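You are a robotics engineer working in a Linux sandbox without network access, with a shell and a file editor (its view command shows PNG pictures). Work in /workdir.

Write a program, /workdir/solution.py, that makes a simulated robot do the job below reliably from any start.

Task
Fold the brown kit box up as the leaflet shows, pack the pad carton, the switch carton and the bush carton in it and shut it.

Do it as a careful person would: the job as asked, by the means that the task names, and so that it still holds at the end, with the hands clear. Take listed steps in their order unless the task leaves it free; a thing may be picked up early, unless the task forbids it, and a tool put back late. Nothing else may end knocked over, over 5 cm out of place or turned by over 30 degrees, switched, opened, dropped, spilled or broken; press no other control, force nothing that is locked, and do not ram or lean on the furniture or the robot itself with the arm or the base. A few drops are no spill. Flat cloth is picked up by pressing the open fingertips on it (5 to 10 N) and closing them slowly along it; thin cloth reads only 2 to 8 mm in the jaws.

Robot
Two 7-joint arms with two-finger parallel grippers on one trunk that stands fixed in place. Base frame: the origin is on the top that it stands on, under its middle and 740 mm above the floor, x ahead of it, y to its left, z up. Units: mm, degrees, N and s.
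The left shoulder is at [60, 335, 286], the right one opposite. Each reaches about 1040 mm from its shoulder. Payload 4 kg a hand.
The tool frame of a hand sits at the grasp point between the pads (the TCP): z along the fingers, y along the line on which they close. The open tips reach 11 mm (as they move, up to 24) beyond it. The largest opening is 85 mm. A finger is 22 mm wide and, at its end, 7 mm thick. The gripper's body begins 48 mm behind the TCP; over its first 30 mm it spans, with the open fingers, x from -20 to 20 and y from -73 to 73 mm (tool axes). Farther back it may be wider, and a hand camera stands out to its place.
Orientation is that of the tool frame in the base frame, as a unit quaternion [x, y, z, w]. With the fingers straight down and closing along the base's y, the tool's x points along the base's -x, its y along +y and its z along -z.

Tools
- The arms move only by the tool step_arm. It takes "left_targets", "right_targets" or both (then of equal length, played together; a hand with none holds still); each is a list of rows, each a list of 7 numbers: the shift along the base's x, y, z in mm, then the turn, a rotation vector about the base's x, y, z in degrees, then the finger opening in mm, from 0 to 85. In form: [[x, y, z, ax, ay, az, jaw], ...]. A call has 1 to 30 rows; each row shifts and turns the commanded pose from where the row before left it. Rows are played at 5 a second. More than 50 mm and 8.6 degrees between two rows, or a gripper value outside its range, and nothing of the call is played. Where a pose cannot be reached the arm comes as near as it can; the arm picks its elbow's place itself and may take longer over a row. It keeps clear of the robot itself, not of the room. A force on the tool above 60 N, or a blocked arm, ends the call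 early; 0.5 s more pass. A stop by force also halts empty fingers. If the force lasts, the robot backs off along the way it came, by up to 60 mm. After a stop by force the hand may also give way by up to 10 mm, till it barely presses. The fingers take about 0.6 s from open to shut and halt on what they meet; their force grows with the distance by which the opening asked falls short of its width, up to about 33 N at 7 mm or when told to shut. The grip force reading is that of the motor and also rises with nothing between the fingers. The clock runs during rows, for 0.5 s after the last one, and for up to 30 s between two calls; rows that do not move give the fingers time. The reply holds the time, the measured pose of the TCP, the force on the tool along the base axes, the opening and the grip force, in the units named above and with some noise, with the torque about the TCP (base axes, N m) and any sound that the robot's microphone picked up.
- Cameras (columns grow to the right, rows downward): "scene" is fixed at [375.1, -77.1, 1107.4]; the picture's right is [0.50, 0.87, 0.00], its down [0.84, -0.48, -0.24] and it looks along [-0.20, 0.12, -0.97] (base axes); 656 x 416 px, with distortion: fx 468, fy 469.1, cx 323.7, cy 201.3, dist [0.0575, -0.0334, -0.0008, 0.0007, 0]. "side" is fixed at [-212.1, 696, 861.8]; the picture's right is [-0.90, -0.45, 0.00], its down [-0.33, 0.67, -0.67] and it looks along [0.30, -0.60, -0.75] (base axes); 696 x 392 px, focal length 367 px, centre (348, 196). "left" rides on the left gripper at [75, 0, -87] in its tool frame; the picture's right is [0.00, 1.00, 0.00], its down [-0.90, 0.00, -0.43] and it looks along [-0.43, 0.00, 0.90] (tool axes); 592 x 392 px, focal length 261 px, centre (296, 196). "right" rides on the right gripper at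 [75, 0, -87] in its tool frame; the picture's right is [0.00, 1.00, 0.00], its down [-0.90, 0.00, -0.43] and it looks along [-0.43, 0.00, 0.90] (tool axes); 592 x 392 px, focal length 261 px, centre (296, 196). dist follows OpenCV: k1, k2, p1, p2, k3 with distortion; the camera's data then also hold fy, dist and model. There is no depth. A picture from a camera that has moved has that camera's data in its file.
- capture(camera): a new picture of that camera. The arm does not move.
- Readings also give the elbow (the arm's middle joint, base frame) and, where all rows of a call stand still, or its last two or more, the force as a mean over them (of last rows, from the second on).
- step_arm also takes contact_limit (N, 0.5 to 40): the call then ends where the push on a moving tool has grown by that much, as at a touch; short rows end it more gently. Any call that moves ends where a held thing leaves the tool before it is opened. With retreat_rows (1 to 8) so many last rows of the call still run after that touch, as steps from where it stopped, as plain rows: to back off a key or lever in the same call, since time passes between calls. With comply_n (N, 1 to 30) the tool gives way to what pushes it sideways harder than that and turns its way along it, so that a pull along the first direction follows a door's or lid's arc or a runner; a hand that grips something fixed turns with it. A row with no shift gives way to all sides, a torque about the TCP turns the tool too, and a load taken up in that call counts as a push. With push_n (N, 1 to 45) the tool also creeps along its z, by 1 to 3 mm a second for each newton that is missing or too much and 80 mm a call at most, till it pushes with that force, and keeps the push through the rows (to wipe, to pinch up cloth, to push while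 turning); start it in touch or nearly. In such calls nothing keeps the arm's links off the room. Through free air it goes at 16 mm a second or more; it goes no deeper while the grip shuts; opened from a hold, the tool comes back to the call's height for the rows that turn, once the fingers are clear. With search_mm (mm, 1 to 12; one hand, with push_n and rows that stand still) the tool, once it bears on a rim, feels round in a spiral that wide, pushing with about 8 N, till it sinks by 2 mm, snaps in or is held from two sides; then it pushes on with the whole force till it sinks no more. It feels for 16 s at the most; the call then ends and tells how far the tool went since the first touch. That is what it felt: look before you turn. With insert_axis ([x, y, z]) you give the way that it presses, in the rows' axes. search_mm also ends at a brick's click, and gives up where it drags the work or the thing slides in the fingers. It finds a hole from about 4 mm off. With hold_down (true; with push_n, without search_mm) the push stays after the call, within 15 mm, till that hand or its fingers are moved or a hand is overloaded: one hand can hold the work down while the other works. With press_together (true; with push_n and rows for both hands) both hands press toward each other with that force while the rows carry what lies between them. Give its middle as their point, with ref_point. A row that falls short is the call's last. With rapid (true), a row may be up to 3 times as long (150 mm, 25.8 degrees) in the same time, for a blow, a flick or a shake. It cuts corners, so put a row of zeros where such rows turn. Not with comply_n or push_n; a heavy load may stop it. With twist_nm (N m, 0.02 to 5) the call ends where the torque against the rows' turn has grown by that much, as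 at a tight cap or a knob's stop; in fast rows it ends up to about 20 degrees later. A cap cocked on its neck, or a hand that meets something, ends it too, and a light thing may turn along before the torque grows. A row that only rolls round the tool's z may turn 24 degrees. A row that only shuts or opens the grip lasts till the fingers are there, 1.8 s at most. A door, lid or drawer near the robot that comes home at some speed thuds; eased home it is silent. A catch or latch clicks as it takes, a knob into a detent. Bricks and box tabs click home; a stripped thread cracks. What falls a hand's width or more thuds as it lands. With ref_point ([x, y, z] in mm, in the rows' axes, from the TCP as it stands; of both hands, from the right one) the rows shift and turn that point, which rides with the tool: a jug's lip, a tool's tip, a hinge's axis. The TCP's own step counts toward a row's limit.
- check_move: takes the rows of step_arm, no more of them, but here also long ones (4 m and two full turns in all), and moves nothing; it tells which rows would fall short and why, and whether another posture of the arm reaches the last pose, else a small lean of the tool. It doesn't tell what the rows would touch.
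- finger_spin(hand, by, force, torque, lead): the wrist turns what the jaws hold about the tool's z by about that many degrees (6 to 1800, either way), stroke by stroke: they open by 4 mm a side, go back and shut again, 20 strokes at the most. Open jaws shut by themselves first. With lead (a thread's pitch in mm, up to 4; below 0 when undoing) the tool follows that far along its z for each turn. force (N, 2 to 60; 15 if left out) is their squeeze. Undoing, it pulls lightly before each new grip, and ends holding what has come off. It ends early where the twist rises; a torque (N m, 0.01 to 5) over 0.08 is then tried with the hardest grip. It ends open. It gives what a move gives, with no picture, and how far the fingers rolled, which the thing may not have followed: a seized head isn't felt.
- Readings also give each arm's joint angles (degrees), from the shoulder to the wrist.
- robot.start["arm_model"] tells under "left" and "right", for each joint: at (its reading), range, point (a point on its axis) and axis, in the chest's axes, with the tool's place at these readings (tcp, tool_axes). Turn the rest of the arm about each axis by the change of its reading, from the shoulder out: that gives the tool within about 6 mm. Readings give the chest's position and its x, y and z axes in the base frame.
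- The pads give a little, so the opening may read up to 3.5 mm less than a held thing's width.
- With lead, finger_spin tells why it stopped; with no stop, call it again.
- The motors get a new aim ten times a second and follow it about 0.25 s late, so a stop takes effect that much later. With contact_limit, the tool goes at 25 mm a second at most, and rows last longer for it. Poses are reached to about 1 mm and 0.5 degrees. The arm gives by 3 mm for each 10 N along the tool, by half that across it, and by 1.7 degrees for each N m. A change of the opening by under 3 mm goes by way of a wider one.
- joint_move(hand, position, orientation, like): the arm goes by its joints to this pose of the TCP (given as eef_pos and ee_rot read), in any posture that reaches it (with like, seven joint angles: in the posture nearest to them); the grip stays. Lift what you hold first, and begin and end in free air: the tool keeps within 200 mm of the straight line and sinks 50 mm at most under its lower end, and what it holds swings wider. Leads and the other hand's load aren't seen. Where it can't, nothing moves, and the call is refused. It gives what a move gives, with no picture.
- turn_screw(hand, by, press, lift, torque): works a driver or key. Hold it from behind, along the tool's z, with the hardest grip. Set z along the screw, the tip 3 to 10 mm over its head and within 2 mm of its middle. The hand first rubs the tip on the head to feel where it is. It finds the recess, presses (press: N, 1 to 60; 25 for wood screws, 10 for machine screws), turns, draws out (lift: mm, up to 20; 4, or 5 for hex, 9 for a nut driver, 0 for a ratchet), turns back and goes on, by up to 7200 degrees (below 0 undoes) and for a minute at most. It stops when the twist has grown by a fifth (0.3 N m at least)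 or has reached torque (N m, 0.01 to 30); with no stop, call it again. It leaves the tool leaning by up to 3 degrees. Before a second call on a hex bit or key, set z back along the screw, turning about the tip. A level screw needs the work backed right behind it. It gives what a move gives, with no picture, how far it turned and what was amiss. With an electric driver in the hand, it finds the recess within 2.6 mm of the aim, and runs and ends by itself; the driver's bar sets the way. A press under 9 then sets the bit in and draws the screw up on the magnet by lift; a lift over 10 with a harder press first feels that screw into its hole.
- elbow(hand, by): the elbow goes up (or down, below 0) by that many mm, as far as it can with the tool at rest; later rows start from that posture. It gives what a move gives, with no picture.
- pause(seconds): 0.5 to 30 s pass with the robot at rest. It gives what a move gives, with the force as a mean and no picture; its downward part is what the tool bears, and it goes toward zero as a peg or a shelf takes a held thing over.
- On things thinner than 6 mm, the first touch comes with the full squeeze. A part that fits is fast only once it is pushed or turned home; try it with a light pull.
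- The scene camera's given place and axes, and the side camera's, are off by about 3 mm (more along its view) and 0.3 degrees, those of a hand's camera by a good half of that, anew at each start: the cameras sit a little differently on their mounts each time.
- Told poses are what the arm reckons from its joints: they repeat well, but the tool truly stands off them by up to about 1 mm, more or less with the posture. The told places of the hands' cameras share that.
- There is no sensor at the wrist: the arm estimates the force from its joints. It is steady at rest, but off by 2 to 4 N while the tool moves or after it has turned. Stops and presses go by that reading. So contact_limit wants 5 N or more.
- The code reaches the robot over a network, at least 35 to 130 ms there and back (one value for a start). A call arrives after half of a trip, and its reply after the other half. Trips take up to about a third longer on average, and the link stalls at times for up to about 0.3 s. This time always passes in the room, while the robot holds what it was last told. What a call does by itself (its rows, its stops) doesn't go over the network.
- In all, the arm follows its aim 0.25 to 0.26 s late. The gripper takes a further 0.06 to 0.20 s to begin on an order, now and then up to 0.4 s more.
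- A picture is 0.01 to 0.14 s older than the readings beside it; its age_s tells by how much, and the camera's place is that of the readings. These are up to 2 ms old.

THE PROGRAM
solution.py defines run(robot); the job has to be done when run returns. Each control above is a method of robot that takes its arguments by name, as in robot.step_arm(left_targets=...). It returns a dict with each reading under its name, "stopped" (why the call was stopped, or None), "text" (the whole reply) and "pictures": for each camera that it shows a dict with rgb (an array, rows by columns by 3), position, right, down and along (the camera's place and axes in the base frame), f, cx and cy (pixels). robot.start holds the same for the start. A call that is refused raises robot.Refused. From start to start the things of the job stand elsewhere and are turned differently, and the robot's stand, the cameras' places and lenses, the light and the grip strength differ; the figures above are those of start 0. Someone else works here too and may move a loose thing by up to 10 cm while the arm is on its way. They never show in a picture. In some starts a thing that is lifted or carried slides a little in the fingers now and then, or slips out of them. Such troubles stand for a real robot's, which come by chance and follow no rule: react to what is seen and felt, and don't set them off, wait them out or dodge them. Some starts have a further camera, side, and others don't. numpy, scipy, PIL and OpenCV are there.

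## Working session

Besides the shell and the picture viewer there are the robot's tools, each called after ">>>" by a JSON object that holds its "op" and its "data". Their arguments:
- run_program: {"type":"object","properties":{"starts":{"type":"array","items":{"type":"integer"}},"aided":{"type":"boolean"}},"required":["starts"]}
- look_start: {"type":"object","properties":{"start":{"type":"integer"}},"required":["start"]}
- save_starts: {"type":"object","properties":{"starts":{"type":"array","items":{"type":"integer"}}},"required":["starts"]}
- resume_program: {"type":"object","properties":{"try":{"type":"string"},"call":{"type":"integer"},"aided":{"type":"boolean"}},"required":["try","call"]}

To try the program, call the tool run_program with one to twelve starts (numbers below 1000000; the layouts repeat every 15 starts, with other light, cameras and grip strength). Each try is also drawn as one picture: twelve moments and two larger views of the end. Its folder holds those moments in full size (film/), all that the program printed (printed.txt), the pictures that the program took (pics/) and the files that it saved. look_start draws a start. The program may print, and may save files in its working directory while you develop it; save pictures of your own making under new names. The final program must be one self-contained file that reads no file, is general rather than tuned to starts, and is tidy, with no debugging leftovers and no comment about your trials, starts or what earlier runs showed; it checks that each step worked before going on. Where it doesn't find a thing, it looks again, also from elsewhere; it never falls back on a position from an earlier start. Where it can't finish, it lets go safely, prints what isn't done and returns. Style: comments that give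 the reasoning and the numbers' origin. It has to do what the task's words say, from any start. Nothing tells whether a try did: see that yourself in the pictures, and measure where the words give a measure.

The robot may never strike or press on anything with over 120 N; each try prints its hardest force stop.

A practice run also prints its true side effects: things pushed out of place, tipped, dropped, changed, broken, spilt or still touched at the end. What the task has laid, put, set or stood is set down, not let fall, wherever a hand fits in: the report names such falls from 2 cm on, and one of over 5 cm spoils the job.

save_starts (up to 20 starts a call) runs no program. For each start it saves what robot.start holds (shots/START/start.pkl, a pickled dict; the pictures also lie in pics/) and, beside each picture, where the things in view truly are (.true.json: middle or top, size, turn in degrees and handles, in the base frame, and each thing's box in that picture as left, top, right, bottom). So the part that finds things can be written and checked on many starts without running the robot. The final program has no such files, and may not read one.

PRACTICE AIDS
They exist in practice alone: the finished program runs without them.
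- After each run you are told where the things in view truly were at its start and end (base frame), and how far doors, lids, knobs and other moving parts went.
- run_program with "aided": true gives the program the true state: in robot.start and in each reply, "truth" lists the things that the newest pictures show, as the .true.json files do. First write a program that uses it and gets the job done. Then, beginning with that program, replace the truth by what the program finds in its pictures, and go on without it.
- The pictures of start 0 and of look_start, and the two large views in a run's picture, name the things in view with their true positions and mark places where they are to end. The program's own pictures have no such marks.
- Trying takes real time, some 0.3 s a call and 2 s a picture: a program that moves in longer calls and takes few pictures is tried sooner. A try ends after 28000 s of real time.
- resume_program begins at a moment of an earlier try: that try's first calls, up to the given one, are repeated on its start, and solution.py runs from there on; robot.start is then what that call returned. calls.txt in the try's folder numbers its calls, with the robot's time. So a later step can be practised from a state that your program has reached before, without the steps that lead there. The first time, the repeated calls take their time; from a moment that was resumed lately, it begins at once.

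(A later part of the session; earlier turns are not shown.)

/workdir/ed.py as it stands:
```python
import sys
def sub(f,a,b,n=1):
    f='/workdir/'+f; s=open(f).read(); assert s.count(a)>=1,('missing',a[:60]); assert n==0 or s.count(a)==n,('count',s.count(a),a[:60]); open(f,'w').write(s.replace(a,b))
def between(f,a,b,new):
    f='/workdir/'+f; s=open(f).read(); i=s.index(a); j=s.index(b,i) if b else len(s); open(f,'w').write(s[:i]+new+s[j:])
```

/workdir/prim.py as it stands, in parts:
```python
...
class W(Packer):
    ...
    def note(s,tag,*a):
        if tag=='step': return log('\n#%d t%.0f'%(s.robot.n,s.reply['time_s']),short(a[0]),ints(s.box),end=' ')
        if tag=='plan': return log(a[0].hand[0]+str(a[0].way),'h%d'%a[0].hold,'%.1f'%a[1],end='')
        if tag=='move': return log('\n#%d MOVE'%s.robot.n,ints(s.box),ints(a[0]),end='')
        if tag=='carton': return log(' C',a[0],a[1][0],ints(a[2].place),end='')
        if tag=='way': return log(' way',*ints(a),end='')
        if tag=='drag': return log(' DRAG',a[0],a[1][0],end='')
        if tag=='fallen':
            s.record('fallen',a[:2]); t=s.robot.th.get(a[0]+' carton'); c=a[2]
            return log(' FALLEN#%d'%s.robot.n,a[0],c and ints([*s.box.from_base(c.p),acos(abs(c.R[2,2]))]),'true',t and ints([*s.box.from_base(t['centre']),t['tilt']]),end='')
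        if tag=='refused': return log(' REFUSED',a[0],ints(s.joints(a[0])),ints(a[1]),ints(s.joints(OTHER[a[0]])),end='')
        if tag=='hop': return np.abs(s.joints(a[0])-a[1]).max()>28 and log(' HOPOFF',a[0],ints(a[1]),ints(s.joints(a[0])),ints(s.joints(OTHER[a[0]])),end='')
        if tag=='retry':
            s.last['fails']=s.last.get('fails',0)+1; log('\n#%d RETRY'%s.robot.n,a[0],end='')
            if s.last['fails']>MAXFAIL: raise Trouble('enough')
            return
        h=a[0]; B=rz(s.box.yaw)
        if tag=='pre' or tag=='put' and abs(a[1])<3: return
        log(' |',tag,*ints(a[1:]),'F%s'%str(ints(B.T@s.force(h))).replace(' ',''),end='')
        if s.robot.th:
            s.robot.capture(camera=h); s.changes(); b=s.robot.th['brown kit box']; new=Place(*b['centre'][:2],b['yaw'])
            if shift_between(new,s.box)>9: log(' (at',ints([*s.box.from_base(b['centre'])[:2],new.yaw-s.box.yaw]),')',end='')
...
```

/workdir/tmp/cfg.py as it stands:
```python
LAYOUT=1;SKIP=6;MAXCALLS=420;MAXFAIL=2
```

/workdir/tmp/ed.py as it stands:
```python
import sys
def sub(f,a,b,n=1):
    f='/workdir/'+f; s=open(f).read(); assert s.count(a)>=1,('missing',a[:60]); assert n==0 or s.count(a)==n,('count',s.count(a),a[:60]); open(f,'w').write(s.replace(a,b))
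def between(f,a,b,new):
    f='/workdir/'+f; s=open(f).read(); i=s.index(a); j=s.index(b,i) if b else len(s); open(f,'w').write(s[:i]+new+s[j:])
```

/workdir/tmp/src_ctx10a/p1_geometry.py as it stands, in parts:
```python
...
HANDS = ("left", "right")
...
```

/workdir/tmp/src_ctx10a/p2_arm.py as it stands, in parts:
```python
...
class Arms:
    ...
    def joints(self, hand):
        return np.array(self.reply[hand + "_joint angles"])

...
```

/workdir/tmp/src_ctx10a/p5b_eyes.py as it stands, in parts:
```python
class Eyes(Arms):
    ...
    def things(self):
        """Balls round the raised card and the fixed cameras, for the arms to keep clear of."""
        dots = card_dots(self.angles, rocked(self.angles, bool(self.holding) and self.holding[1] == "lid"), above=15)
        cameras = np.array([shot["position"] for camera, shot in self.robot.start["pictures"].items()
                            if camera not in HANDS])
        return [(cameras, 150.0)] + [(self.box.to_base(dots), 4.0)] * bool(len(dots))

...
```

>>> {"op": "run_program", "data": {"starts": [64,65,66,67,69,70,71,72,73,74,77,120]}}

```text
start 64: the program ran to its end; ended at 874 s after 557 calls; force stops 0; side effects: none; picture: runs/054_start64/film.png
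truly, at the start (base frame, mm): brown kit box middle [264.0, 379.0, 2.0], turned 112.0 degrees; pad carton middle [474.0, 504.0, 10.0], turned 115.0 degrees; brown kit box inside top [263.0, 378.0, 3.0], turned 112.0 degrees; switch carton middle [526.0, 617.0, 13.0], turned 127.0 degrees; bush carton middle [427.0, 650.0, 10.0], turned -18.0 degrees; leaflet middle [483.0, 125.0, 133.0], turned -148.0 degrees; brown kit box inner wall middle [424.0, 445.0, 2.0], turned to -0.0 degrees (shut 90.0, open 0.0); brown kit box wall top middle [397.0, 434.0, 2.0], turned to -0.0 degrees (shut 90.0, open 0.0); brown kit box left side middle [311.0, 265.0, 2.0], turned to 0.0 degrees (shut 90.0, open 0.0); brown kit box front wall middle [369.0, 422.0, 2.0], turned to -0.0 degrees (shut 90.0, open 0.0); brown kit box right front ear middle [322.0, 536.0, 2.0], turned to -0.0 degrees (shut 90.0, open 0.0); brown kit box left back ear middle [207.0, 223.0, 2.0], turned to 0.0 degrees (shut 90.0, open 0.0); brown kit box left front ear middle [415.0, 308.0, 2.0], turned to -0.0 degrees (shut 90.0, open 0.0); brown kit box right side middle [218.0, 493.0, 2.0], turned to 0.0 degrees (shut 90.0, open 0.0); brown kit box left lid wing middle [100.0, 189.0, 2.0], turned to 0.0 degrees (shut 90.0, open 0.0); brown kit box back wall middle [160.0, 336.0, 2.0], turned to -0.0 degrees (shut 90.0, open 0.0)
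truly, at the end (base frame, mm): brown kit box middle [252.0, 324.0, 2.0], turned 4.0 degrees; brown kit box inside top [252.0, 325.0, 3.0], turned 4.0 degrees; leaflet middle [483.0, 125.0, 133.0], turned -148.0 degrees; brown kit box wall top middle [258.0, 240.0, 55.0], turned to 89.2 degrees (shut 90.0, open 0.0); brown kit box front wall middle [258.0, 237.0, 28.0], turned to 89.5 degrees (shut 90.0, open 0.0); brown kit box inner wall middle [258.0, 244.0, 29.0], turned to 90.0 degrees (shut 90.0, open 0.0); brown kit box lid flap middle [258.0, 249.0, 31.0], turned to 86.8 degrees (shut 90.0, open 0.0); brown kit box right lid wing middle [342.0, 334.0, 33.0], turned to 93.7 degrees (shut 90.0, open 0.0); brown kit box right side middle [348.0, 331.0, 28.0], turned to 89.7 degrees (shut 90.0, open 0.0); brown kit box lid middle [252.0, 331.0, 54.0], turned to 93.0 degrees (shut 90.0, open 0.0); brown kit box back wall middle [246.0, 411.0, 28.0], turned to 87.7 degrees (shut 90.0, open 0.0); brown kit box left lid wing middle [161.0, 321.0, 33.0], turned to 92.2 degrees (shut 90.0, open 0.0); brown kit box left side middle [156.0, 317.0, 28.0], turned to 89.6 degrees (shut 90.0, open 0.0)
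truly, parts that move: brown kit box inner wall turns from 90 (shut) to 0 (open) degrees: -0 at the start, -0 to 124.7 on the way, 90 at the end; brown kit box wall top turns from 90 (shut) to 0 (open) degrees: -0 at the start, -0 to 91.3 on the way, 89.2 at the end; brown kit box left side turns from 90 (shut) to 0 (open) degrees: 0 at the start, 0 to 157.8 on the way, 89.6 at the end; brown kit box front wall turns from 90 (shut) to 0 (open) degrees: -0 at the start, -0.1 to 90.6 on the way, 89.5 at the end; brown kit box right front ear turns from 90 (shut) to 0 (open) degrees: -0 at the start, -62.9 to 147.8 on the way, 89.6 at the end; brown kit box left back ear turns from 90 (shut) to 0 (open) degrees: 0 at the start, -68 to 148.3 on the way, 89.5 at the end; brown kit box left front ear turns from 90 (shut) to 0 (open) degrees: -0 at the start, -68.1 to 143.1 on the way, 89.6 at the end; brown kit box right side turns from 90 (shut) to 0 (open) degrees: 0 at the start, 0 to 156.2 on the way, 89.7 at the end
The box is folded, packed and shut.

start 65: the program ran to its end; ended at 1129 s after 647 calls; force stops 0; side effects: none; picture: runs/054_start65/film.png
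truly, at the start (base frame, mm): brown kit box middle [260.0, 400.0, 2.0], turned 152.0 degrees; pad carton middle [543.0, 404.0, 10.0], turned 116.0 degrees; brown kit box inside top [259.0, 399.0, 3.0], turned 152.0 degrees; switch carton middle [492.0, 511.0, 13.0], turned -149.0 degrees; bush carton middle [467.0, 696.0, 10.0], turned -20.0 degrees; leaflet middle [401.0, 95.0, 133.0], turned -131.0 degrees; brown kit box inner wall middle [342.0, 552.0, 2.0], turned to -0.0 degrees (shut 90.0, open 0.0); brown kit box wall top middle [328.0, 526.0, 2.0], turned to -0.0 degrees (shut 90.0, open 0.0); brown kit box left front ear middle [422.0, 441.0, 2.0], turned to -0.0 degrees (shut 90.0, open 0.0); brown kit box front wall middle [314.0, 500.0, 2.0], turned to -0.0 degrees (shut 90.0, open 0.0); brown kit box right front ear middle [205.0, 558.0, 2.0], turned to -0.0 degrees (shut 90.0, open 0.0); brown kit box left side middle [368.0, 342.0, 2.0], turned to 0.0 degrees (shut 90.0, open 0.0); brown kit box left lid wing middle [252.0, 149.0, 2.0], turned to 0.0 degrees (shut 90.0, open 0.0); brown kit box left back ear middle [314.0, 243.0, 2.0], turned to 0.0 degrees (shut 90.0, open 0.0); brown kit box right side middle [151.0, 459.0, 2.0], turned to 0.0 degrees (shut 90.0, open 0.0); brown kit box lid flap middle [105.0, 115.0, 2.0], turned to 0.0 degrees (shut 90.0, open 0.0)
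truly, at the end (base frame, mm): brown kit box inside top [240.0, 308.0, 3.0], turned -29.0 degrees; leaflet middle [401.0, 95.0, 133.0], turned -131.0 degrees; brown kit box back wall middle [282.0, 383.0, 28.0], turned to 87.7 degrees (shut 90.0, open 0.0); brown kit box right back ear middle [339.0, 347.0, 28.0], turned to 89.5 degrees (shut 90.0, open 0.0); brown kit box right front ear middle [257.0, 201.0, 28.0], turned to 89.6 degrees (shut 90.0, open 0.0); brown kit box right side middle [324.0, 260.0, 28.0], turned to 89.9 degrees (shut 90.0, open 0.0); brown kit box right lid wing middle [321.0, 266.0, 32.0], turned to 92.4 degrees (shut 90.0, open 0.0); brown kit box wall top middle [199.0, 234.0, 55.0], turned to 88.3 degrees (shut 90.0, open 0.0); brown kit box lid middle [243.0, 313.0, 53.0], turned to 93.3 degrees (shut 90.0, open 0.0); brown kit box front wall middle [197.0, 231.0, 28.0], turned to 89.5 degrees (shut 90.0, open 0.0); brown kit box inner wall middle [200.0, 237.0, 29.0], turned to 90.9 degrees (shut 90.0, open 0.0); brown kit box lid flap middle [203.0, 241.0, 29.0], turned to 86.4 degrees (shut 90.0, open 0.0); brown kit box left lid wing middle [162.0, 355.0, 32.0], turned to 93.8 degrees (shut 90.0, open 0.0); brown kit box left side middle [155.0, 354.0, 28.0], turned to 89.5 degrees (shut 90.0, open 0.0)
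truly, parts that move: brown kit box inner wall turns from 90 (shut) to 0 (open) degrees: -0 at the start, -0 to 122.1 on the way, 90.9 at the end; brown kit box wall top turns from 90 (shut) to 0 (open) degrees: -0 at the start, -0 to 91 on the way, 88.3 at the end; brown kit box left front ear turns from 90 (shut) to 0 (open) degrees: -0 at the start, -32.5 to 144.1 on the way, 89.6 at the end; brown kit box front wall turns from 90 (shut) to 0 (open) degrees: -0 at the start, -0.1 to 90.6 on the way, 89.5 at the end; brown kit box right front ear turns from 90 (shut) to 0 (open) degrees: -0 at the start, -61.9 to 146.3 on the way, 89.6 at the end; brown kit box left side turns from 90 (shut) to 0 (open) degrees: 0 at the start, 0 to 148 on the way, 89.5 at the end; brown kit box left lid wing turns from 90 (shut) to 0 (open) degrees: 0 at the start, 0 to 162 on the way, 93.8 at the end; brown kit box left back ear turns from 90 (shut) to 0 (open) degrees: 0 at the start, -32.4 to 155.2 on the way, 89.5 at the end
The box is folded, packed and shut.

start 66: the simulator could not run this start; take another

start 67: the program ran to its end; ended at 876 s after 555 calls; force stops 0; side effects: none; picture: runs/054_start67/film.png
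truly, at the start (base frame, mm): brown kit box middle [300.0, 343.0, 2.0], turned 154.0 degrees; pad carton middle [535.0, 515.0, 10.0], turned -132.0 degrees; brown kit box inside top [300.0, 342.0, 3.0], turned 154.0 degrees; switch carton middle [350.0, 633.0, 13.0], turned -20.0 degrees; bush carton middle [431.0, 579.0, 10.0], turned -130.0 degrees; leaflet middle [503.0, 133.0, 133.0], turned -126.0 degrees; brown kit box inner wall middle [377.0, 498.0, 2.0], turned to -0.0 degrees (shut 90.0, open 0.0); brown kit box left lid wing middle [302.0, 92.0, 2.0], turned to 0.0 degrees (shut 90.0, open 0.0); brown kit box wall top middle [364.0, 472.0, 2.0], turned to -0.0 degrees (shut 90.0, open 0.0); brown kit box left back ear middle [361.0, 188.0, 2.0], turned to 0.0 degrees (shut 90.0, open 0.0); brown kit box front wall middle [351.0, 445.0, 2.0], turned to -0.0 degrees (shut 90.0, open 0.0); brown kit box right front ear middle [240.0, 499.0, 2.0], turned to -0.0 degrees (shut 90.0, open 0.0); brown kit box left front ear middle [460.0, 390.0, 2.0], turned to -0.0 degrees (shut 90.0, open 0.0); brown kit box lid middle [202.0, 145.0, 2.0], turned to 0.0 degrees (shut 90.0, open 0.0); brown kit box lid flap middle [156.0, 52.0, 2.0], turned to 0.0 degrees (shut 90.0, open 0.0); brown kit box back wall middle [250.0, 242.0, 2.0], turned to -0.0 degrees (shut 90.0, open 0.0)
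truly, at the end (base frame, mm): brown kit box middle [283.0, 279.0, 2.0], turned 14.0 degrees; brown kit box inside top [282.0, 281.0, 3.0], turned 14.0 degrees; leaflet middle [503.0, 133.0, 133.0], turned -126.0 degrees; brown kit box wall top middle [302.0, 198.0, 55.0], turned to 88.2 degrees (shut 90.0, open 0.0); brown kit box front wall middle [303.0, 195.0, 28.0], turned to 89.5 degrees (shut 90.0, open 0.0); brown kit box inner wall middle [301.0, 202.0, 29.0], turned to 91.0 degrees (shut 90.0, open 0.0); brown kit box lid flap middle [300.0, 206.0, 30.0], turned to 86.5 degrees (shut 90.0, open 0.0); brown kit box lid middle [281.0, 286.0, 53.0], turned to 93.3 degrees (shut 90.0, open 0.0); brown kit box right lid wing middle [370.0, 304.0, 33.0], turned to 93.7 degrees (shut 90.0, open 0.0); brown kit box right side middle [377.0, 302.0, 28.0], turned to 89.7 degrees (shut 90.0, open 0.0); brown kit box left side middle [189.0, 257.0, 28.0], turned to 89.4 degrees (shut 90.0, open 0.0); brown kit box back wall middle [262.0, 365.0, 28.0], turned to 87.7 degrees (shut 90.0, open 0.0)
truly, parts that move: brown kit box inner wall turns from 90 (shut) to 0 (open) degrees: -0 at the start, -0 to 126.7 on the way, 91 at the end; brown kit box left lid wing turns from 90 (shut) to 0 (open) degrees: 0 at the start, 0 to 160.4 on the way, 92.9 at the end; brown kit box wall top turns from 90 (shut) to 0 (open) degrees: -0 at the start, -0 to 91.3 on the way, 88.2 at the end; brown kit box left back ear turns from 90 (shut) to 0 (open) degrees: 0 at the start, -67 to 151.3 on the way, 89.5 at the end; brown kit box front wall turns from 90 (shut) to 0 (open) degrees: -0 at the start, -0.1 to 90.6 on the way, 89.5 at the end; brown kit box right front ear turns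 from 90 (shut) to 0 (open) degrees: -0 at the start, -57.1 to 146 on the way, 89.6 at the end; brown kit box left front ear turns from 90 (shut) to 0 (open) degrees: -0 at the start, -67.1 to 146 on the way, 89.6 at the end; brown kit box lid turns from 90 (shut) to 0 (open) degrees: 0 at the start, -0.8 to 93.3 on the way, 93.3 at the end
The box is folded, packed and shut.

start 69: the program ran to its end; ended at 911 s after 586 calls; force stops 0; side effects: none; picture: runs/054_start69/film.png
truly, at the start (base frame, mm): brown kit box middle [203.0, 127.0, 2.0], turned -9.0 degrees; pad carton middle [13.0, -109.0, 10.0], turned -87.0 degrees; brown kit box inside top [204.0, 129.0, 3.0], turned -9.0 degrees; switch carton middle [125.0, -213.0, 13.0], turned -52.0 degrees; bush carton middle [267.0, -141.0, 10.0], turned 166.0 degrees; brown kit box right back ear middle [343.0, 218.0, 2.0], turned to 0.0 degrees (shut 90.0, open 0.0); brown kit box right side middle [325.0, 107.0, 2.0], turned to -0.0 degrees (shut 90.0, open 0.0); brown kit box right lid wing middle [351.0, 331.0, 2.0], turned to 0.0 degrees (shut 90.0, open 0.0); brown kit box right front ear middle [307.0, -4.0, 2.0], turned to -0.0 degrees (shut 90.0, open 0.0); brown kit box back wall middle [222.0, 239.0, 2.0], turned to -0.0 degrees (shut 90.0, open 0.0); brown kit box lid middle [239.0, 345.0, 2.0], turned to 0.0 degrees (shut 90.0, open 0.0); brown kit box front wall middle [185.0, 15.0, 2.0], turned to -0.0 degrees (shut 90.0, open 0.0); brown kit box wall top middle [180.0, -14.0, 2.0], turned to -0.0 degrees (shut 90.0, open 0.0)
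truly, at the end (base frame, mm): brown kit box middle [228.0, 39.0, 2.0], turned -4.0 degrees; brown kit box right lid wing middle [318.0, 37.0, 33.0], turned to 95.6 degrees (shut 90.0, open 0.0); brown kit box right side middle [324.0, 32.0, 28.0], turned to 89.7 degrees (shut 90.0, open 0.0); brown kit box back wall middle [234.0, 126.0, 28.0], turned to 87.7 degrees (shut 90.0, open 0.0); brown kit box lid middle [228.0, 46.0, 54.0], turned to 93.0 degrees (shut 90.0, open 0.0); brown kit box wall top middle [222.0, -44.0, 55.0], turned to 86.3 degrees (shut 90.0, open 0.0); brown kit box lid flap middle [223.0, -36.0, 31.0], turned to 86.8 degrees (shut 90.0, open 0.0); brown kit box inner wall middle [222.0, -41.0, 29.0], turned to 93.0 degrees (shut 90.0, open 0.0); brown kit box front wall middle [222.0, -48.0, 28.0], turned to 89.5 degrees (shut 90.0, open 0.0)
truly, parts that move: brown kit box right back ear turns from 90 (shut) to 0 (open) degrees: 0 at the start, -68.2 to 151.8 on the way, 89.5 at the end; brown kit box right side turns from 90 (shut) to 0 (open) degrees: -0 at the start, -0 to 157.8 on the way, 89.7 at the end; brown kit box right lid wing turns from 90 (shut) to 0 (open) degrees: 0 at the start, 0 to 164.9 on the way, 95.6 at the end; brown kit box right front ear turns from 90 (shut) to 0 (open) degrees: -0 at the start, -68.2 to 145.7 on the way, 89.6 at the end; brown kit box back wall turns from 90 (shut) to 0 (open) degrees: -0 at the start, -0.1 to 90.5 on the way, 87.7 at the end; brown kit box lid turns from 90 (shut) to 0 (open) degrees: 0 at the start, -0.9 to 93 on the way, 93 at the end; brown kit box front wall turns from 90 (shut) to 0 (open) degrees: -0 at the start, -0.1 to 90.6 on the way, 89.5 at the end; brown kit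 box wall top turns from 90 (shut) to 0 (open) degrees: -0 at the start, -0 to 89.2 on the way, 86.3 at the end
The box is folded, packed and shut.

start 70: the program ran to its end; ended at 155 s after 69 calls; force stops 0; side effects: none; picture: runs/054_start70/film.png
truly, at the start (base frame, mm): brown kit box middle [55.0, 159.0, 2.0], turned 3.0 degrees; pad carton middle [79.0, -111.0, 10.0], turned -3.0 degrees; brown kit box inside top [55.0, 161.0, 3.0], turned 3.0 degrees; switch carton middle [156.0, -178.0, 13.0], turned -178.0 degrees; bush carton middle [215.0, -42.0, 10.0], turned -39.0 degrees; brown kit box right front ear middle [184.0, 54.0, 2.0], turned to -0.0 degrees (shut 90.0, open 0.0); brown kit box right lid wing middle [156.0, 390.0, 2.0], turned to 0.0 degrees (shut 90.0, open 0.0)
truly, at the end (base frame, mm): brown kit box middle [51.0, 157.0, 2.0], turned 1.0 degrees; pad carton middle [79.0, -111.0, 10.0], turned -3.0 degrees; brown kit box inside top [51.0, 158.0, 3.0], turned 1.0 degrees; switch carton middle [156.0, -178.0, 13.0], turned -178.0 degrees; bush carton middle [215.0, -42.0, 10.0], turned -39.0 degrees; brown kit box back wall middle [48.0, 270.0, 2.0], turned to 0.0 degrees (shut 90.0, open 0.0); brown kit box left side middle [-72.0, 154.0, 2.0], turned to 0.3 degrees (shut 90.0, open 0.0); brown kit box left back ear middle [-75.0, 266.0, 2.0], turned to 0.1 degrees (shut 90.0, open 0.0); brown kit box right side middle [147.0, 159.0, 28.0], turned to 90.0 degrees (shut 90.0, open 0.0); brown kit box right back ear middle [161.0, 267.0, 28.0], turned to -33.1 degrees (shut 90.0, open 0.0); brown kit box front wall middle [53.0, 43.0, 2.0], turned to 0.1 degrees (shut 90.0, open 0.0); brown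 kit box left front ear middle [-70.0, 41.0, 2.0], turned to 0.2 degrees (shut 90.0, open 0.0); brown kit box lid middle [46.0, 378.0, 2.0], turned to -0.0 degrees (shut 90.0, open 0.0); brown kit box wall top middle [54.0, 13.0, 2.0], turned to -0.0 degrees (shut 90.0, open 0.0); brown kit box left lid wing middle [-67.0, 379.0, 2.0], turned to 0.0 degrees (shut 90.0, open 0.0); brown kit box right front ear middle [166.0, 51.0, 28.0], turned to -33.1 degrees (shut 90.0, open 0.0)
truly, parts that move: brown kit box right front ear turns from 90 (shut) to 0 (open) degrees: -0 at the start, -65.1 to -0 on the way, -33.1 at the end; brown kit box right lid wing turns from 90 (shut) to 0 (open) degrees: 0 at the start, 0 to 0 on the way, 0 at the end; brown kit box inner wall turns from 90 (shut) to 0 (open) degrees: -0 at the start, -0 to -0 on the way, -0 at the end; brown kit box wall top turns from 90 (shut) to 0 (open) degrees: -0 at the start, -0 to -0 on the way, -0 at the end; brown kit box front wall turns from 90 (shut) to 0 (open) degrees: -0 at the start, -0 to 0.4 on the way, 0.1 at the end; brown kit box left front ear turns from 90 (shut) to 0 (open) degrees: -0 at the start, -0 to 0.2 on the way, 0.2 at the end; brown kit box left back ear turns from 90 (shut) to 0 (open) degrees: 0 at the start, 0 to 0.1 on the way, 0.1 at the end; brown kit box left lid wing turns from 90 (shut) to 0 (open) degrees: 0 at the start, 0 to 0 on the way, 0 at the end
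Trying again, as the right arm finds no free way.
Trying again, as the right arm finds no free way.
Trying again, as the right arm finds no free way.
Trying again, as the right arm finds no free way.
Trying again, as the right arm finds no free way.
Trying again, as the right arm finds no free way.
Trying again, as the right arm finds no free way.
Trying again, as the right arm finds no free way.
Trying again, as the right arm finds no free way.
Giving up: the right arm finds no free way. Not done: left side, left front ear, right front ear, front wall, left back ear, right back ear, flap, back wall, left wing, right wing, pad carton, switch carton, bush carton, lid.

start 71: the program ran to its end; ended at 104 s after 52 calls; force stops 0; side effects: none; picture: runs/054_start71/film.png
truly, at the start (base frame, mm): brown kit box middle [314.0, 388.0, 2.0], turned 108.0 degrees; pad carton middle [601.0, 575.0, 10.0], turned 160.0 degrees; brown kit box inside top [312.0, 387.0, 3.0], turned 108.0 degrees; switch carton middle [396.0, 738.0, 13.0], turned -76.0 degrees; bush carton middle [430.0, 632.0, 10.0], turned -24.0 degrees; leaflet middle [502.0, 101.0, 133.0], turned -133.0 degrees; brown kit box right front ear middle [383.0, 540.0, 2.0], turned to -0.0 degrees (shut 90.0, open 0.0); brown kit box inner wall middle [478.0, 441.0, 2.0], turned to -0.0 degrees (shut 90.0, open 0.0); brown kit box wall top middle [450.0, 432.0, 2.0], turned to -0.0 degrees (shut 90.0, open 0.0); brown kit box right side middle [276.0, 505.0, 2.0], turned to 0.0 degrees (shut 90.0, open 0.0); brown kit box front wall middle [422.0, 423.0, 2.0], turned to -0.0 degrees (shut 90.0, open 0.0); brown kit box left side middle [352.0, 271.0, 2.0], turned to 0.0 degrees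 (shut 90.0, open 0.0); brown kit box left front ear middle [459.0, 306.0, 2.0], turned to -0.0 degrees (shut 90.0, open 0.0); brown kit box left back ear middle [245.0, 236.0, 2.0], turned to 0.0 degrees (shut 90.0, open 0.0); brown kit box right back ear middle [169.0, 470.0, 2.0], turned to 0.0 degrees (shut 90.0, open 0.0); brown kit box back wall middle [206.0, 353.0, 2.0], turned to -0.0 degrees (shut 90.0, open 0.0)
truly, at the end (base frame, mm): brown kit box middle [314.0, 388.0, 2.0], turned 108.0 degrees; pad carton middle [601.0, 575.0, 10.0], turned 160.0 degrees; brown kit box inside top [312.0, 387.0, 3.0], turned 108.0 degrees; switch carton middle [396.0, 738.0, 13.0], turned -76.0 degrees; bush carton middle [430.0, 632.0, 10.0], turned -24.0 degrees; brown kit box left lid wing middle [135.0, 211.0, 2.0], turned to 0.0 degrees (shut 90.0, open 0.0)
truly, parts that move: brown kit box right front ear turns from 90 (shut) to 0 (open) degrees: -0 at the start, -0 to -0 on the way, -0 at the end; brown kit box inner wall turns from 90 (shut) to 0 (open) degrees: -0 at the start, -0 to -0 on the way, -0 at the end; brown kit box wall top turns from 90 (shut) to 0 (open) degrees: -0 at the start, -0 to -0 on the way, -0 at the end; brown kit box right side turns from 90 (shut) to 0 (open) degrees: 0 at the start, 0 to 0 on the way, 0 at the end; brown kit box front wall turns from 90 (shut) to 0 (open) degrees: -0 at the start, -0 to -0 on the way, -0 at the end; brown kit box left side turns from 90 (shut) to 0 (open) degrees: 0 at the start, 0 to 0 on the way, 0 at the end; brown kit box left front ear turns from 90 (shut) to 0 (open) degrees: -0 at the start, -0 to -0 on the way, -0 at the end; brown kit box left back ear turns from 90 (shut) to 0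 (open) degrees: 0 at the start, 0 to 0 on the way, 0 at the end
Giving up: the bush carton can't be found. Not done: left side, right side, left front ear, right front ear, front wall, left back ear, right back ear, flap, back wall, left wing, right wing, pad carton, switch carton, bush carton, lid.

start 72: the program ran to its end; ended at 1078 s after 637 calls; force stops 0; side effects: none; picture: runs/054_start72/film.png
truly, at the start (base frame, mm): brown kit box middle [102.0, 167.0, 2.0], turned -5.0 degrees; pad carton middle [50.0, -113.0, 10.0], turned 151.0 degrees; brown kit box inside top [102.0, 169.0, 3.0], turned -5.0 degrees; switch carton middle [136.0, -211.0, 13.0], turned 3.0 degrees; bush carton middle [219.0, -101.0, 10.0], turned 162.0 degrees; brown kit box right back ear middle [235.0, 268.0, 2.0], turned to 0.0 degrees (shut 90.0, open 0.0); brown kit box right lid wing middle [235.0, 381.0, 2.0], turned to 0.0 degrees (shut 90.0, open 0.0); brown kit box right side middle [225.0, 156.0, 2.0], turned to 0.0 degrees (shut 90.0, open 0.0); brown kit box right front ear middle [214.0, 44.0, 2.0], turned to -0.0 degrees (shut 90.0, open 0.0)
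truly, at the end (base frame, mm): brown kit box left lid wing middle [179.0, 209.0, 33.0], turned to 92.9 degrees (shut 90.0, open 0.0); brown kit box left side middle [178.0, 216.0, 28.0], turned to 89.4 degrees (shut 90.0, open 0.0); brown kit box right back ear middle [182.0, 32.0, 28.0], turned to 89.5 degrees (shut 90.0, open 0.0); brown kit box back wall middle [215.0, 90.0, 28.0], turned to 87.7 degrees (shut 90.0, open 0.0)
truly, parts that move: brown kit box right back ear turns from 90 (shut) to 0 (open) degrees: 0 at the start, -53.6 to 150.7 on the way, 89.5 at the end; brown kit box right lid wing turns from 90 (shut) to 0 (open) degrees: 0 at the start, 0 to 162.6 on the way, 94.1 at the end; brown kit box right side turns from 90 (shut) to 0 (open) degrees: 0 at the start, 0 to 153.4 on the way, 89.7 at the end; brown kit box right front ear turns from 90 (shut) to 0 (open) degrees: -0 at the start, -53.6 to 145.3 on the way, 89.6 at the end; brown kit box inner wall turns from 90 (shut) to 0 (open) degrees: -0 at the start, -0 to 126.5 on the way, 94.5 at the end; brown kit box wall top turns from 90 (shut) to 0 (open) degrees: -0 at the start, -0 to 87.8 on the way, 84.7 at the end; brown kit box front wall turns from 90 (shut) to 0 (open) degrees: -0 at the start, -0.1 to 90.6 on the way, 89.5 at the end; brown kit box left front ear turns from 90 (shut) to 0 (open) degrees: -0 at the start, -63.9 to 144.9 on the way, 89.6 at the end
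Trying again, as the bush carton didn't get to its place.
The box is folded, packed and shut.

start 73: the program ran to its end; ended at 952 s after 627 calls; force stops 0; side effects: none; picture: runs/054_start73/film.png
truly, at the start (base frame, mm): brown kit box middle [206.0, 135.0, 2.0], turned -12.0 degrees; pad carton middle [80.0, -203.0, 10.0], turned -146.0 degrees; brown kit box inside top [206.0, 137.0, 3.0], turned -12.0 degrees; switch carton middle [175.0, -103.0, 13.0], turned 60.0 degrees; bush carton middle [221.0, -196.0, 10.0], turned 143.0 degrees; brown kit box right back ear middle [350.0, 219.0, 2.0], turned to 0.0 degrees (shut 90.0, open 0.0); brown kit box right side middle [326.0, 109.0, 2.0], turned to -0.0 degrees (shut 90.0, open 0.0); brown kit box right lid wing middle [364.0, 330.0, 2.0], turned to 0.0 degrees (shut 90.0, open 0.0); brown kit box right front ear middle [301.0, -1.0, 2.0], turned to -0.0 degrees (shut 90.0, open 0.0); brown kit box back wall middle [230.0, 246.0, 2.0], turned to -0.0 degrees (shut 90.0, open 0.0); brown kit box lid middle [253.0, 351.0, 2.0], turned to -0.0 degrees (shut 90.0, open 0.0); brown kit box front wall middle [181.0, 25.0, 2.0], turned to -0.0 degrees (shut 90.0, open 0.0); brown kit box wall top middle [175.0, -4.0, 2.0], turned to -0.0 degrees (shut 90.0, open 0.0)
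truly, at the end (base frame, mm): brown kit box middle [219.0, -6.0, 2.0], turned 4.0 degrees; brown kit box right lid wing middle [309.0, 5.0, 33.0], turned to 94.6 degrees (shut 90.0, open 0.0); brown kit box right side middle [315.0, 1.0, 28.0], turned to 89.6 degrees (shut 90.0, open 0.0); brown kit box lid middle [218.0, 1.0, 53.0], turned to 93.1 degrees (shut 90.0, open 0.0); brown kit box back wall middle [212.0, 82.0, 28.0], turned to 87.7 degrees (shut 90.0, open 0.0); brown kit box wall top middle [225.0, -89.0, 55.0], turned to 87.4 degrees (shut 90.0, open 0.0); brown kit box front wall middle [225.0, -92.0, 28.0], turned to 89.5 degrees (shut 90.0, open 0.0); brown kit box inner wall middle [225.0, -85.0, 29.0], turned to 91.8 degrees (shut 90.0, open 0.0); brown kit box lid flap middle [224.0, -81.0, 30.0], turned to 86.6 degrees (shut 90.0, open 0.0)
truly, parts that move: brown kit box right back ear turns from 90 (shut) to 0 (open) degrees: 0 at the start, -67.1 to 148.3 on the way, 89.5 at the end; brown kit box right side turns from 90 (shut) to 0 (open) degrees: -0 at the start, -0.1 to 157.6 on the way, 89.6 at the end; brown kit box right lid wing turns from 90 (shut) to 0 (open) degrees: 0 at the start, 0 to 163.9 on the way, 94.6 at the end; brown kit box right front ear turns from 90 (shut) to 0 (open) degrees: -0 at the start, -67.1 to 147.4 on the way, 89.6 at the end; brown kit box back wall turns from 90 (shut) to 0 (open) degrees: -0 at the start, -0.1 to 90.5 on the way, 87.7 at the end; brown kit box lid turns from 90 (shut) to 0 (open) degrees: -0 at the start, -0.9 to 93.1 on the way, 93.1 at the end; brown kit box front wall turns from 90 (shut) to 0 (open) degrees: -0 at the start, -0.1 to 90.6 on the way, 89.5 at the end; brown kit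 box wall top turns from 90 (shut) to 0 (open) degrees: -0 at the start, -0 to 90.8 on the way, 87.4 at the end
Trying again, as the left arm finds no free way.
The box is folded, packed and shut.

start 74: the program ran to its end; ended at 1017 s after 645 calls; force stops 0; side effects: none; picture: runs/054_start74/film.png
truly, at the start (base frame, mm): brown kit box middle [259.0, 337.0, 2.0], turned 135.0 degrees; pad carton middle [569.0, 566.0, 10.0], turned -11.0 degrees; brown kit box inside top [258.0, 336.0, 3.0], turned 135.0 degrees; switch carton middle [304.0, 617.0, 13.0], turned 110.0 degrees; bush carton middle [398.0, 576.0, 10.0], turned -79.0 degrees; leaflet middle [407.0, 44.0, 133.0], turned -152.0 degrees; brown kit box left back ear middle [267.0, 170.0, 2.0], turned to 0.0 degrees (shut 90.0, open 0.0); brown kit box left side middle [346.0, 250.0, 2.0], turned to 0.0 degrees (shut 90.0, open 0.0); brown kit box left lid wing middle [180.0, 98.0, 2.0], turned to 0.0 degrees (shut 90.0, open 0.0); brown kit box inner wall middle [380.0, 459.0, 2.0], turned to -0.0 degrees (shut 90.0, open 0.0); brown kit box wall top middle [360.0, 438.0, 2.0], turned to -0.0 degrees (shut 90.0, open 0.0); brown kit box front wall middle [339.0, 417.0, 2.0], turned to -0.0 degrees (shut 90.0, open 0.0); brown kit box back wall middle [179.0, 256.0, 2.0], turned to -0.0 degrees (shut 90.0, open 0.0); brown kit box left front ear middle [425.0, 330.0, 2.0], turned to -0.0 degrees (shut 90.0, open 0.0); brown kit box lid middle [103.0, 180.0, 2.0], turned to 0.0 degrees (shut 90.0, open 0.0); brown kit box right front ear middle [251.0, 503.0, 2.0], turned to -0.0 degrees (shut 90.0, open 0.0)
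truly, at the end (base frame, mm): brown kit box middle [294.0, 248.0, 2.0], turned -33.0 degrees; brown kit box inside top [295.0, 250.0, 3.0], turned -33.0 degrees; leaflet middle [407.0, 44.0, 133.0], turned -152.0 degrees; brown kit box right lid wing middle [372.0, 202.0, 33.0], turned to 92.9 degrees (shut 90.0, open 0.0); brown kit box wall top middle [248.0, 179.0, 55.0], turned to 87.9 degrees (shut 90.0, open 0.0); brown kit box right side middle [375.0, 195.0, 28.0], turned to 90.1 degrees (shut 90.0, open 0.0); brown kit box lid flap middle [253.0, 186.0, 30.0], turned to 86.6 degrees (shut 90.0, open 0.0); brown kit box front wall middle [246.0, 176.0, 28.0], turned to 89.5 degrees (shut 90.0, open 0.0); brown kit box inner wall middle [250.0, 182.0, 29.0], turned to 91.3 degrees (shut 90.0, open 0.0); brown kit box lid middle [298.0, 254.0, 53.0], turned to 93.2 degrees (shut 90.0, open 0.0); brown kit box right back ear middle [396.0, 281.0, 28.0], turned to 89.5 degrees (shut 90.0, open 0.0); brown kit box back wall middle [342.0, 322.0, 28.0], turned to 87.7 degrees (shut 90.0, open 0.0); brown kit box left side middle [213.0, 302.0, 28.0], turned to 89.4 degrees (shut 90.0, open 0.0)
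truly, parts that move: brown kit box left back ear turns from 90 (shut) to 0 (open) degrees: 0 at the start, -65.7 to 150.2 on the way, 89.5 at the end; brown kit box left side turns from 90 (shut) to 0 (open) degrees: 0 at the start, 0 to 157.2 on the way, 89.4 at the end; brown kit box left lid wing turns from 90 (shut) to 0 (open) degrees: 0 at the start, 0 to 162.1 on the way, 93.9 at the end; brown kit box inner wall turns from 90 (shut) to 0 (open) degrees: -0 at the start, -0 to 126.4 on the way, 91.3 at the end; brown kit box wall top turns from 90 (shut) to 0 (open) degrees: -0 at the start, -0 to 91.7 on the way, 87.9 at the end; brown kit box front wall turns from 90 (shut) to 0 (open) degrees: -0 at the start, -0.1 to 90.6 on the way, 89.5 at the end; brown kit box back wall turns from 90 (shut) to 0 (open) degrees: -0 at the start, -0.2 to 90.5 on the way, 87.7 at the end; brown kit box left front ear turns from 90 (shut) to 0 (open) degrees: -0 at the start, -65.8 to 146.1 on the way, 89.6 at the end
The box is folded, packed and shut.

start 77: the program ran to its end; ended at 1090 s after 643 calls; force stops 0; side effects: none; picture: runs/054_start77/film.png
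truly, at the start (base frame, mm): brown kit box middle [145.0, -140.0, 2.0], turned 2.0 degrees; pad carton middle [35.0, -564.0, 10.0], turned 75.0 degrees; brown kit box inside top [145.0, -138.0, 3.0], turned 2.0 degrees; switch carton middle [180.0, -418.0, 13.0], turned -165.0 degrees; bush carton middle [178.0, -551.0, 10.0], turned 155.0 degrees; brown kit box right side middle [268.0, -137.0, 2.0], turned to 0.0 degrees (shut 90.0, open 0.0); brown kit box right back ear middle [265.0, -24.0, 2.0], turned to 0.0 degrees (shut 90.0, open 0.0); brown kit box right front ear middle [271.0, -249.0, 2.0], turned to -0.0 degrees (shut 90.0, open 0.0); brown kit box right lid wing middle [251.0, 88.0, 2.0], turned to 0.0 degrees (shut 90.0, open 0.0)
truly, at the end (base frame, mm): brown kit box middle [122.0, -128.0, 2.0], turned -58.0 degrees; pad carton middle [122.0, -126.0, 13.0], turned -148.0 degrees; brown kit box inside top [124.0, -127.0, 3.0], turned -58.0 degrees; switch carton middle [246.0, -424.0, 13.0], turned -165.0 degrees; bush carton middle [178.0, -551.0, 10.0], turned 155.0 degrees; brown kit box right lid wing middle [332.0, -102.0, 94.0], turned to 95.8 degrees (shut 90.0, open 0.0); brown kit box right back ear middle [230.0, -140.0, 28.0], turned to 86.1 degrees (shut 90.0, open 0.0); brown kit box lid middle [291.0, -21.0, 75.0], turned to -0.9 degrees (shut 90.0, open 0.0); brown kit box back wall middle [214.0, -70.0, 16.0], turned to 33.4 degrees (shut 90.0, open 0.0); brown kit box lid flap middle [348.0, 15.0, 140.0], turned to 59.9 degrees (shut 90.0, open 0.0); brown kit box right side middle [174.0, -210.0, 28.0], turned to 89.8 degrees (shut 90.0, open 0.0); brown kit box left lid wing middle [236.0, 51.0, 94.0], turned to 94.8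 degrees (shut 90.0, open 0.0); brown kit box left back ear middle [158.0, -26.0, 29.0], turned to 86.9 degrees (shut 90.0, open 0.0); brown kit box left side middle [70.0, -46.0, 28.0], turned to 89.1 degrees (shut 90.0, open 0.0); brown kit box wall top middle [52.0, -173.0, 55.0], turned to 87.8 degrees (shut 90.0, open 0.0); brown kit box inner wall middle [55.0, -171.0, 29.0], turned to 91.4 degrees (shut 90.0, open 0.0)
truly, parts that move: brown kit box right side turns from 90 (shut) to 0 (open) degrees: 0 at the start, 0 to 157.8 on the way, 89.8 at the end; brown kit box right back ear turns from 90 (shut) to 0 (open) degrees: 0 at the start, -68 to 150.2 on the way, 86.1 at the end; brown kit box right front ear turns from 90 (shut) to 0 (open) degrees: -0 at the start, -68.1 to 143.1 on the way, 89.6 at the end; brown kit box right lid wing turns from 90 (shut) to 0 (open) degrees: 0 at the start, -0.1 to 164.6 on the way, 95.8 at the end; brown kit box left side turns from 90 (shut) to 0 (open) degrees: 0 at the start, 0 to 158.4 on the way, 89.1 at the end; brown kit box front wall turns from 90 (shut) to 0 (open) degrees: -0 at the start, -0.1 to 90.6 on the way, 89.5 at the end; brown kit box back wall turns from 90 (shut) to 0 (open) degrees: -0 at the start, -0.1 to 90.4 on the way, 33.4 at the end; brown kit box wall top turns from 90 (shut) to 0 (open) degrees: -0 at the start, -0 to 89.8 on the way, 87.8 at the end
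Trying again, as the switch carton or the box isn't where it was.
Trying again, as the box isn't where it was.
Trying again, as the switch carton or the box isn't where it was.
Trying again, as the box isn't where it was.
Trying again, as the switch carton or the box isn't where it was.
Trying again, as the box isn't where it was.
Trying again, as the switch carton or the box isn't where it was.
Trying again, as the box isn't where it was.
Trying again, as the switch carton or the box isn't where it was.
Giving up: the box isn't where it was. Not done: switch carton, bush carton, lid.

start 120: the program ran to its end; ended at 1129 s after 695 calls; force stops 0; side effects: none; picture: runs/054_start120/film.png
truly, at the start (base frame, mm): brown kit box middle [52.0, 162.0, 2.0], turned -4.0 degrees; pad carton middle [25.0, -186.0, 10.0], turned 47.0 degrees; brown kit box inside top [52.0, 163.0, 3.0], turned -4.0 degrees; switch carton middle [191.0, -61.0, 13.0], turned 117.0 degrees; bush carton middle [140.0, -169.0, 10.0], turned -41.0 degrees; brown kit box right side middle [175.0, 152.0, 2.0], turned to 0.0 degrees (shut 90.0, open 0.0); brown kit box right front ear middle [166.0, 40.0, 2.0], turned to -0.0 degrees (shut 90.0, open 0.0); brown kit box right back ear middle [183.0, 265.0, 2.0], turned to 0.0 degrees (shut 90.0, open 0.0)
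truly, at the end (base frame, mm): brown kit box middle [182.0, 17.0, 2.0], turned -177.0 degrees; brown kit box left side middle [279.0, 21.0, 28.0], turned to 89.6 degrees (shut 90.0, open 0.0); brown kit box left lid wing middle [272.0, 17.0, 32.0], turned to 95.3 degrees (shut 90.0, open 0.0); brown kit box wall top middle [178.0, 100.0, 55.0], turned to 85.5 degrees (shut 90.0, open 0.0); brown kit box lid middle [182.0, 9.0, 53.0], turned to 93.4 degrees (shut 90.0, open 0.0); brown kit box lid flap middle [178.0, 92.0, 29.0], turned to 86.4 degrees (shut 90.0, open 0.0); brown kit box inner wall middle [178.0, 96.0, 29.0], turned to 93.7 degrees (shut 90.0, open 0.0); brown kit box front wall middle [178.0, 103.0, 28.0], turned to 89.5 degrees (shut 90.0, open 0.0); brown kit box back wall middle [186.0, -71.0, 28.0], turned to 87.7 degrees (shut 90.0, open 0.0); brown kit box right lid wing middle [91.0, 8.0, 32.0], turned to 93.3 degrees (shut 90.0, open 0.0); brown kit box right side middle [85.0, 12.0, 28.0], turned to 89.5 degrees (shut 90.0, open 0.0)
truly, parts that move: brown kit box right side turns from 90 (shut) to 0 (open) degrees: 0 at the start, 0 to 156.6 on the way, 89.5 at the end; brown kit box right front ear turns from 90 (shut) to 0 (open) degrees: -0 at the start, -63.8 to 144.8 on the way, 89.6 at the end; brown kit box right back ear turns from 90 (shut) to 0 (open) degrees: 0 at the start, -63.8 to 148 on the way, 89.6 at the end; brown kit box front wall turns from 90 (shut) to 0 (open) degrees: -0 at the start, -0.1 to 90.6 on the way, 89.5 at the end; brown kit box wall top turns from 90 (shut) to 0 (open) degrees: -0 at the start, -0 to 89.5 on the way, 85.5 at the end; brown kit box inner wall turns from 90 (shut) to 0 (open) degrees: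 -0 at the start, -0 to 126.1 on the way, 93.7 at the end; brown kit box back wall turns from 90 (shut) to 0 (open) degrees: -0 at the start, -0.1 to 90.5 on the way, 87.7 at the end; brown kit box left front ear turns from 90 (shut) to 0 (open) degrees: -0 at the start, -59.5 to 146.7 on the way, 89.6 at the end
The box is folded, packed and shut.
```

```bash
cd /workdir; tail -32 runs/054_start70/calls.txt | cut -c1-200; ls runs/054_start70/pics | tail -12; cat runs/054_start70/pics/$(ls runs/054_start70/pics | grep json | tail -1) | cut -c1-600
```

```text
38 77.9 s capture
39 79.8 s step_arm
40 81.2 s step_arm
41 82.1 s step_arm
42 83.1 s step_arm
43 84.8 s step_arm
44 86.6 s step_arm
45 86.7 s capture
46 86.8 s capture
47 86.9 s capture
48 87.0 s capture
49 89.0 s step_arm
50 92.6 s step_arm
51 93.4 s step_arm
52 98.4 s pause
53 100.4 s step_arm
54 101.6 s step_arm
55 101.7 s capture
56 101.8 s capture
57 101.9 s capture
58 102.0 s capture
59 133.5 s step_arm
60 133.6 s capture
61 133.7 s capture
62 133.8 s capture
63 133.9 s capture
64 145.6 s joint_move
65 148.0 s joint_move
66 154.2 s capture
67 154.3 s capture
68 154.4 s capture
69 154.5 s capture
073_left.json
073_left.png
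074_side.json
074_side.png
078_scene.json
078_scene.png
079_right.json
079_right.png
080_left.json
080_left.png
081_side.json
081_side.png
{"position": [-185.1, -372.4, 804.5], "right": [0.8144, -0.5803, 0.0], "down": [-0.4245, -0.5957, -0.6818], "along": [0.3957, 0.5553, -0.7315], "f": 403.7, "cx": 348.0, "cy": 196.0, "age_s": 0.05}
```

View /workdir/runs/054_start71/film.png

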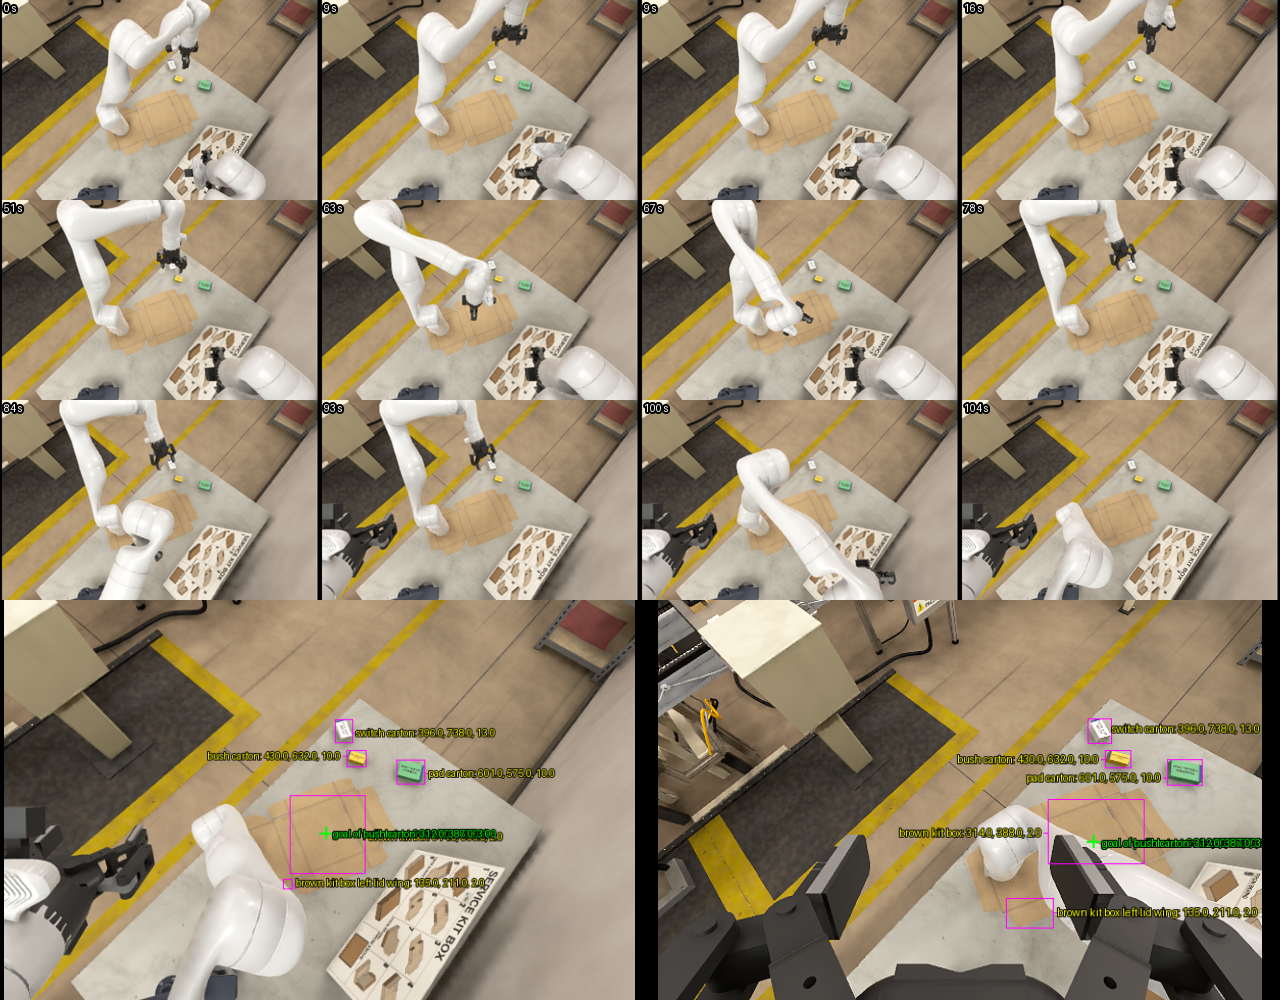

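```bash
cd /workdir; cat > tmp/ed12.py <<'E'
from ed import *
sub('prim.py',"""            if s.last['fails']>MAXFAIL""","""            REC.append(dict(kind='retry',n=s.robot.n,pics={},goal=getattr(a[0],'goal',None),q={h:s.joints(h) for h in HANDS},jaw={h:s.told[h].jaw for h in HANDS},things=s.things(),blocks=s.room.blocks,bench=tuple(s.room.bench),box=tuple(s.box),angles=dict(s.angles),tb=traceback.format_exc()))
            if s.last['fails']>MAXFAIL""")
E
PYTHONPATH=. python3 tmp/ed12.py; echo "MAXFAIL=3" > tmp/cfg.py; ./build prim.py e.py tmp/cfg.py
```

```text
(no output)
```

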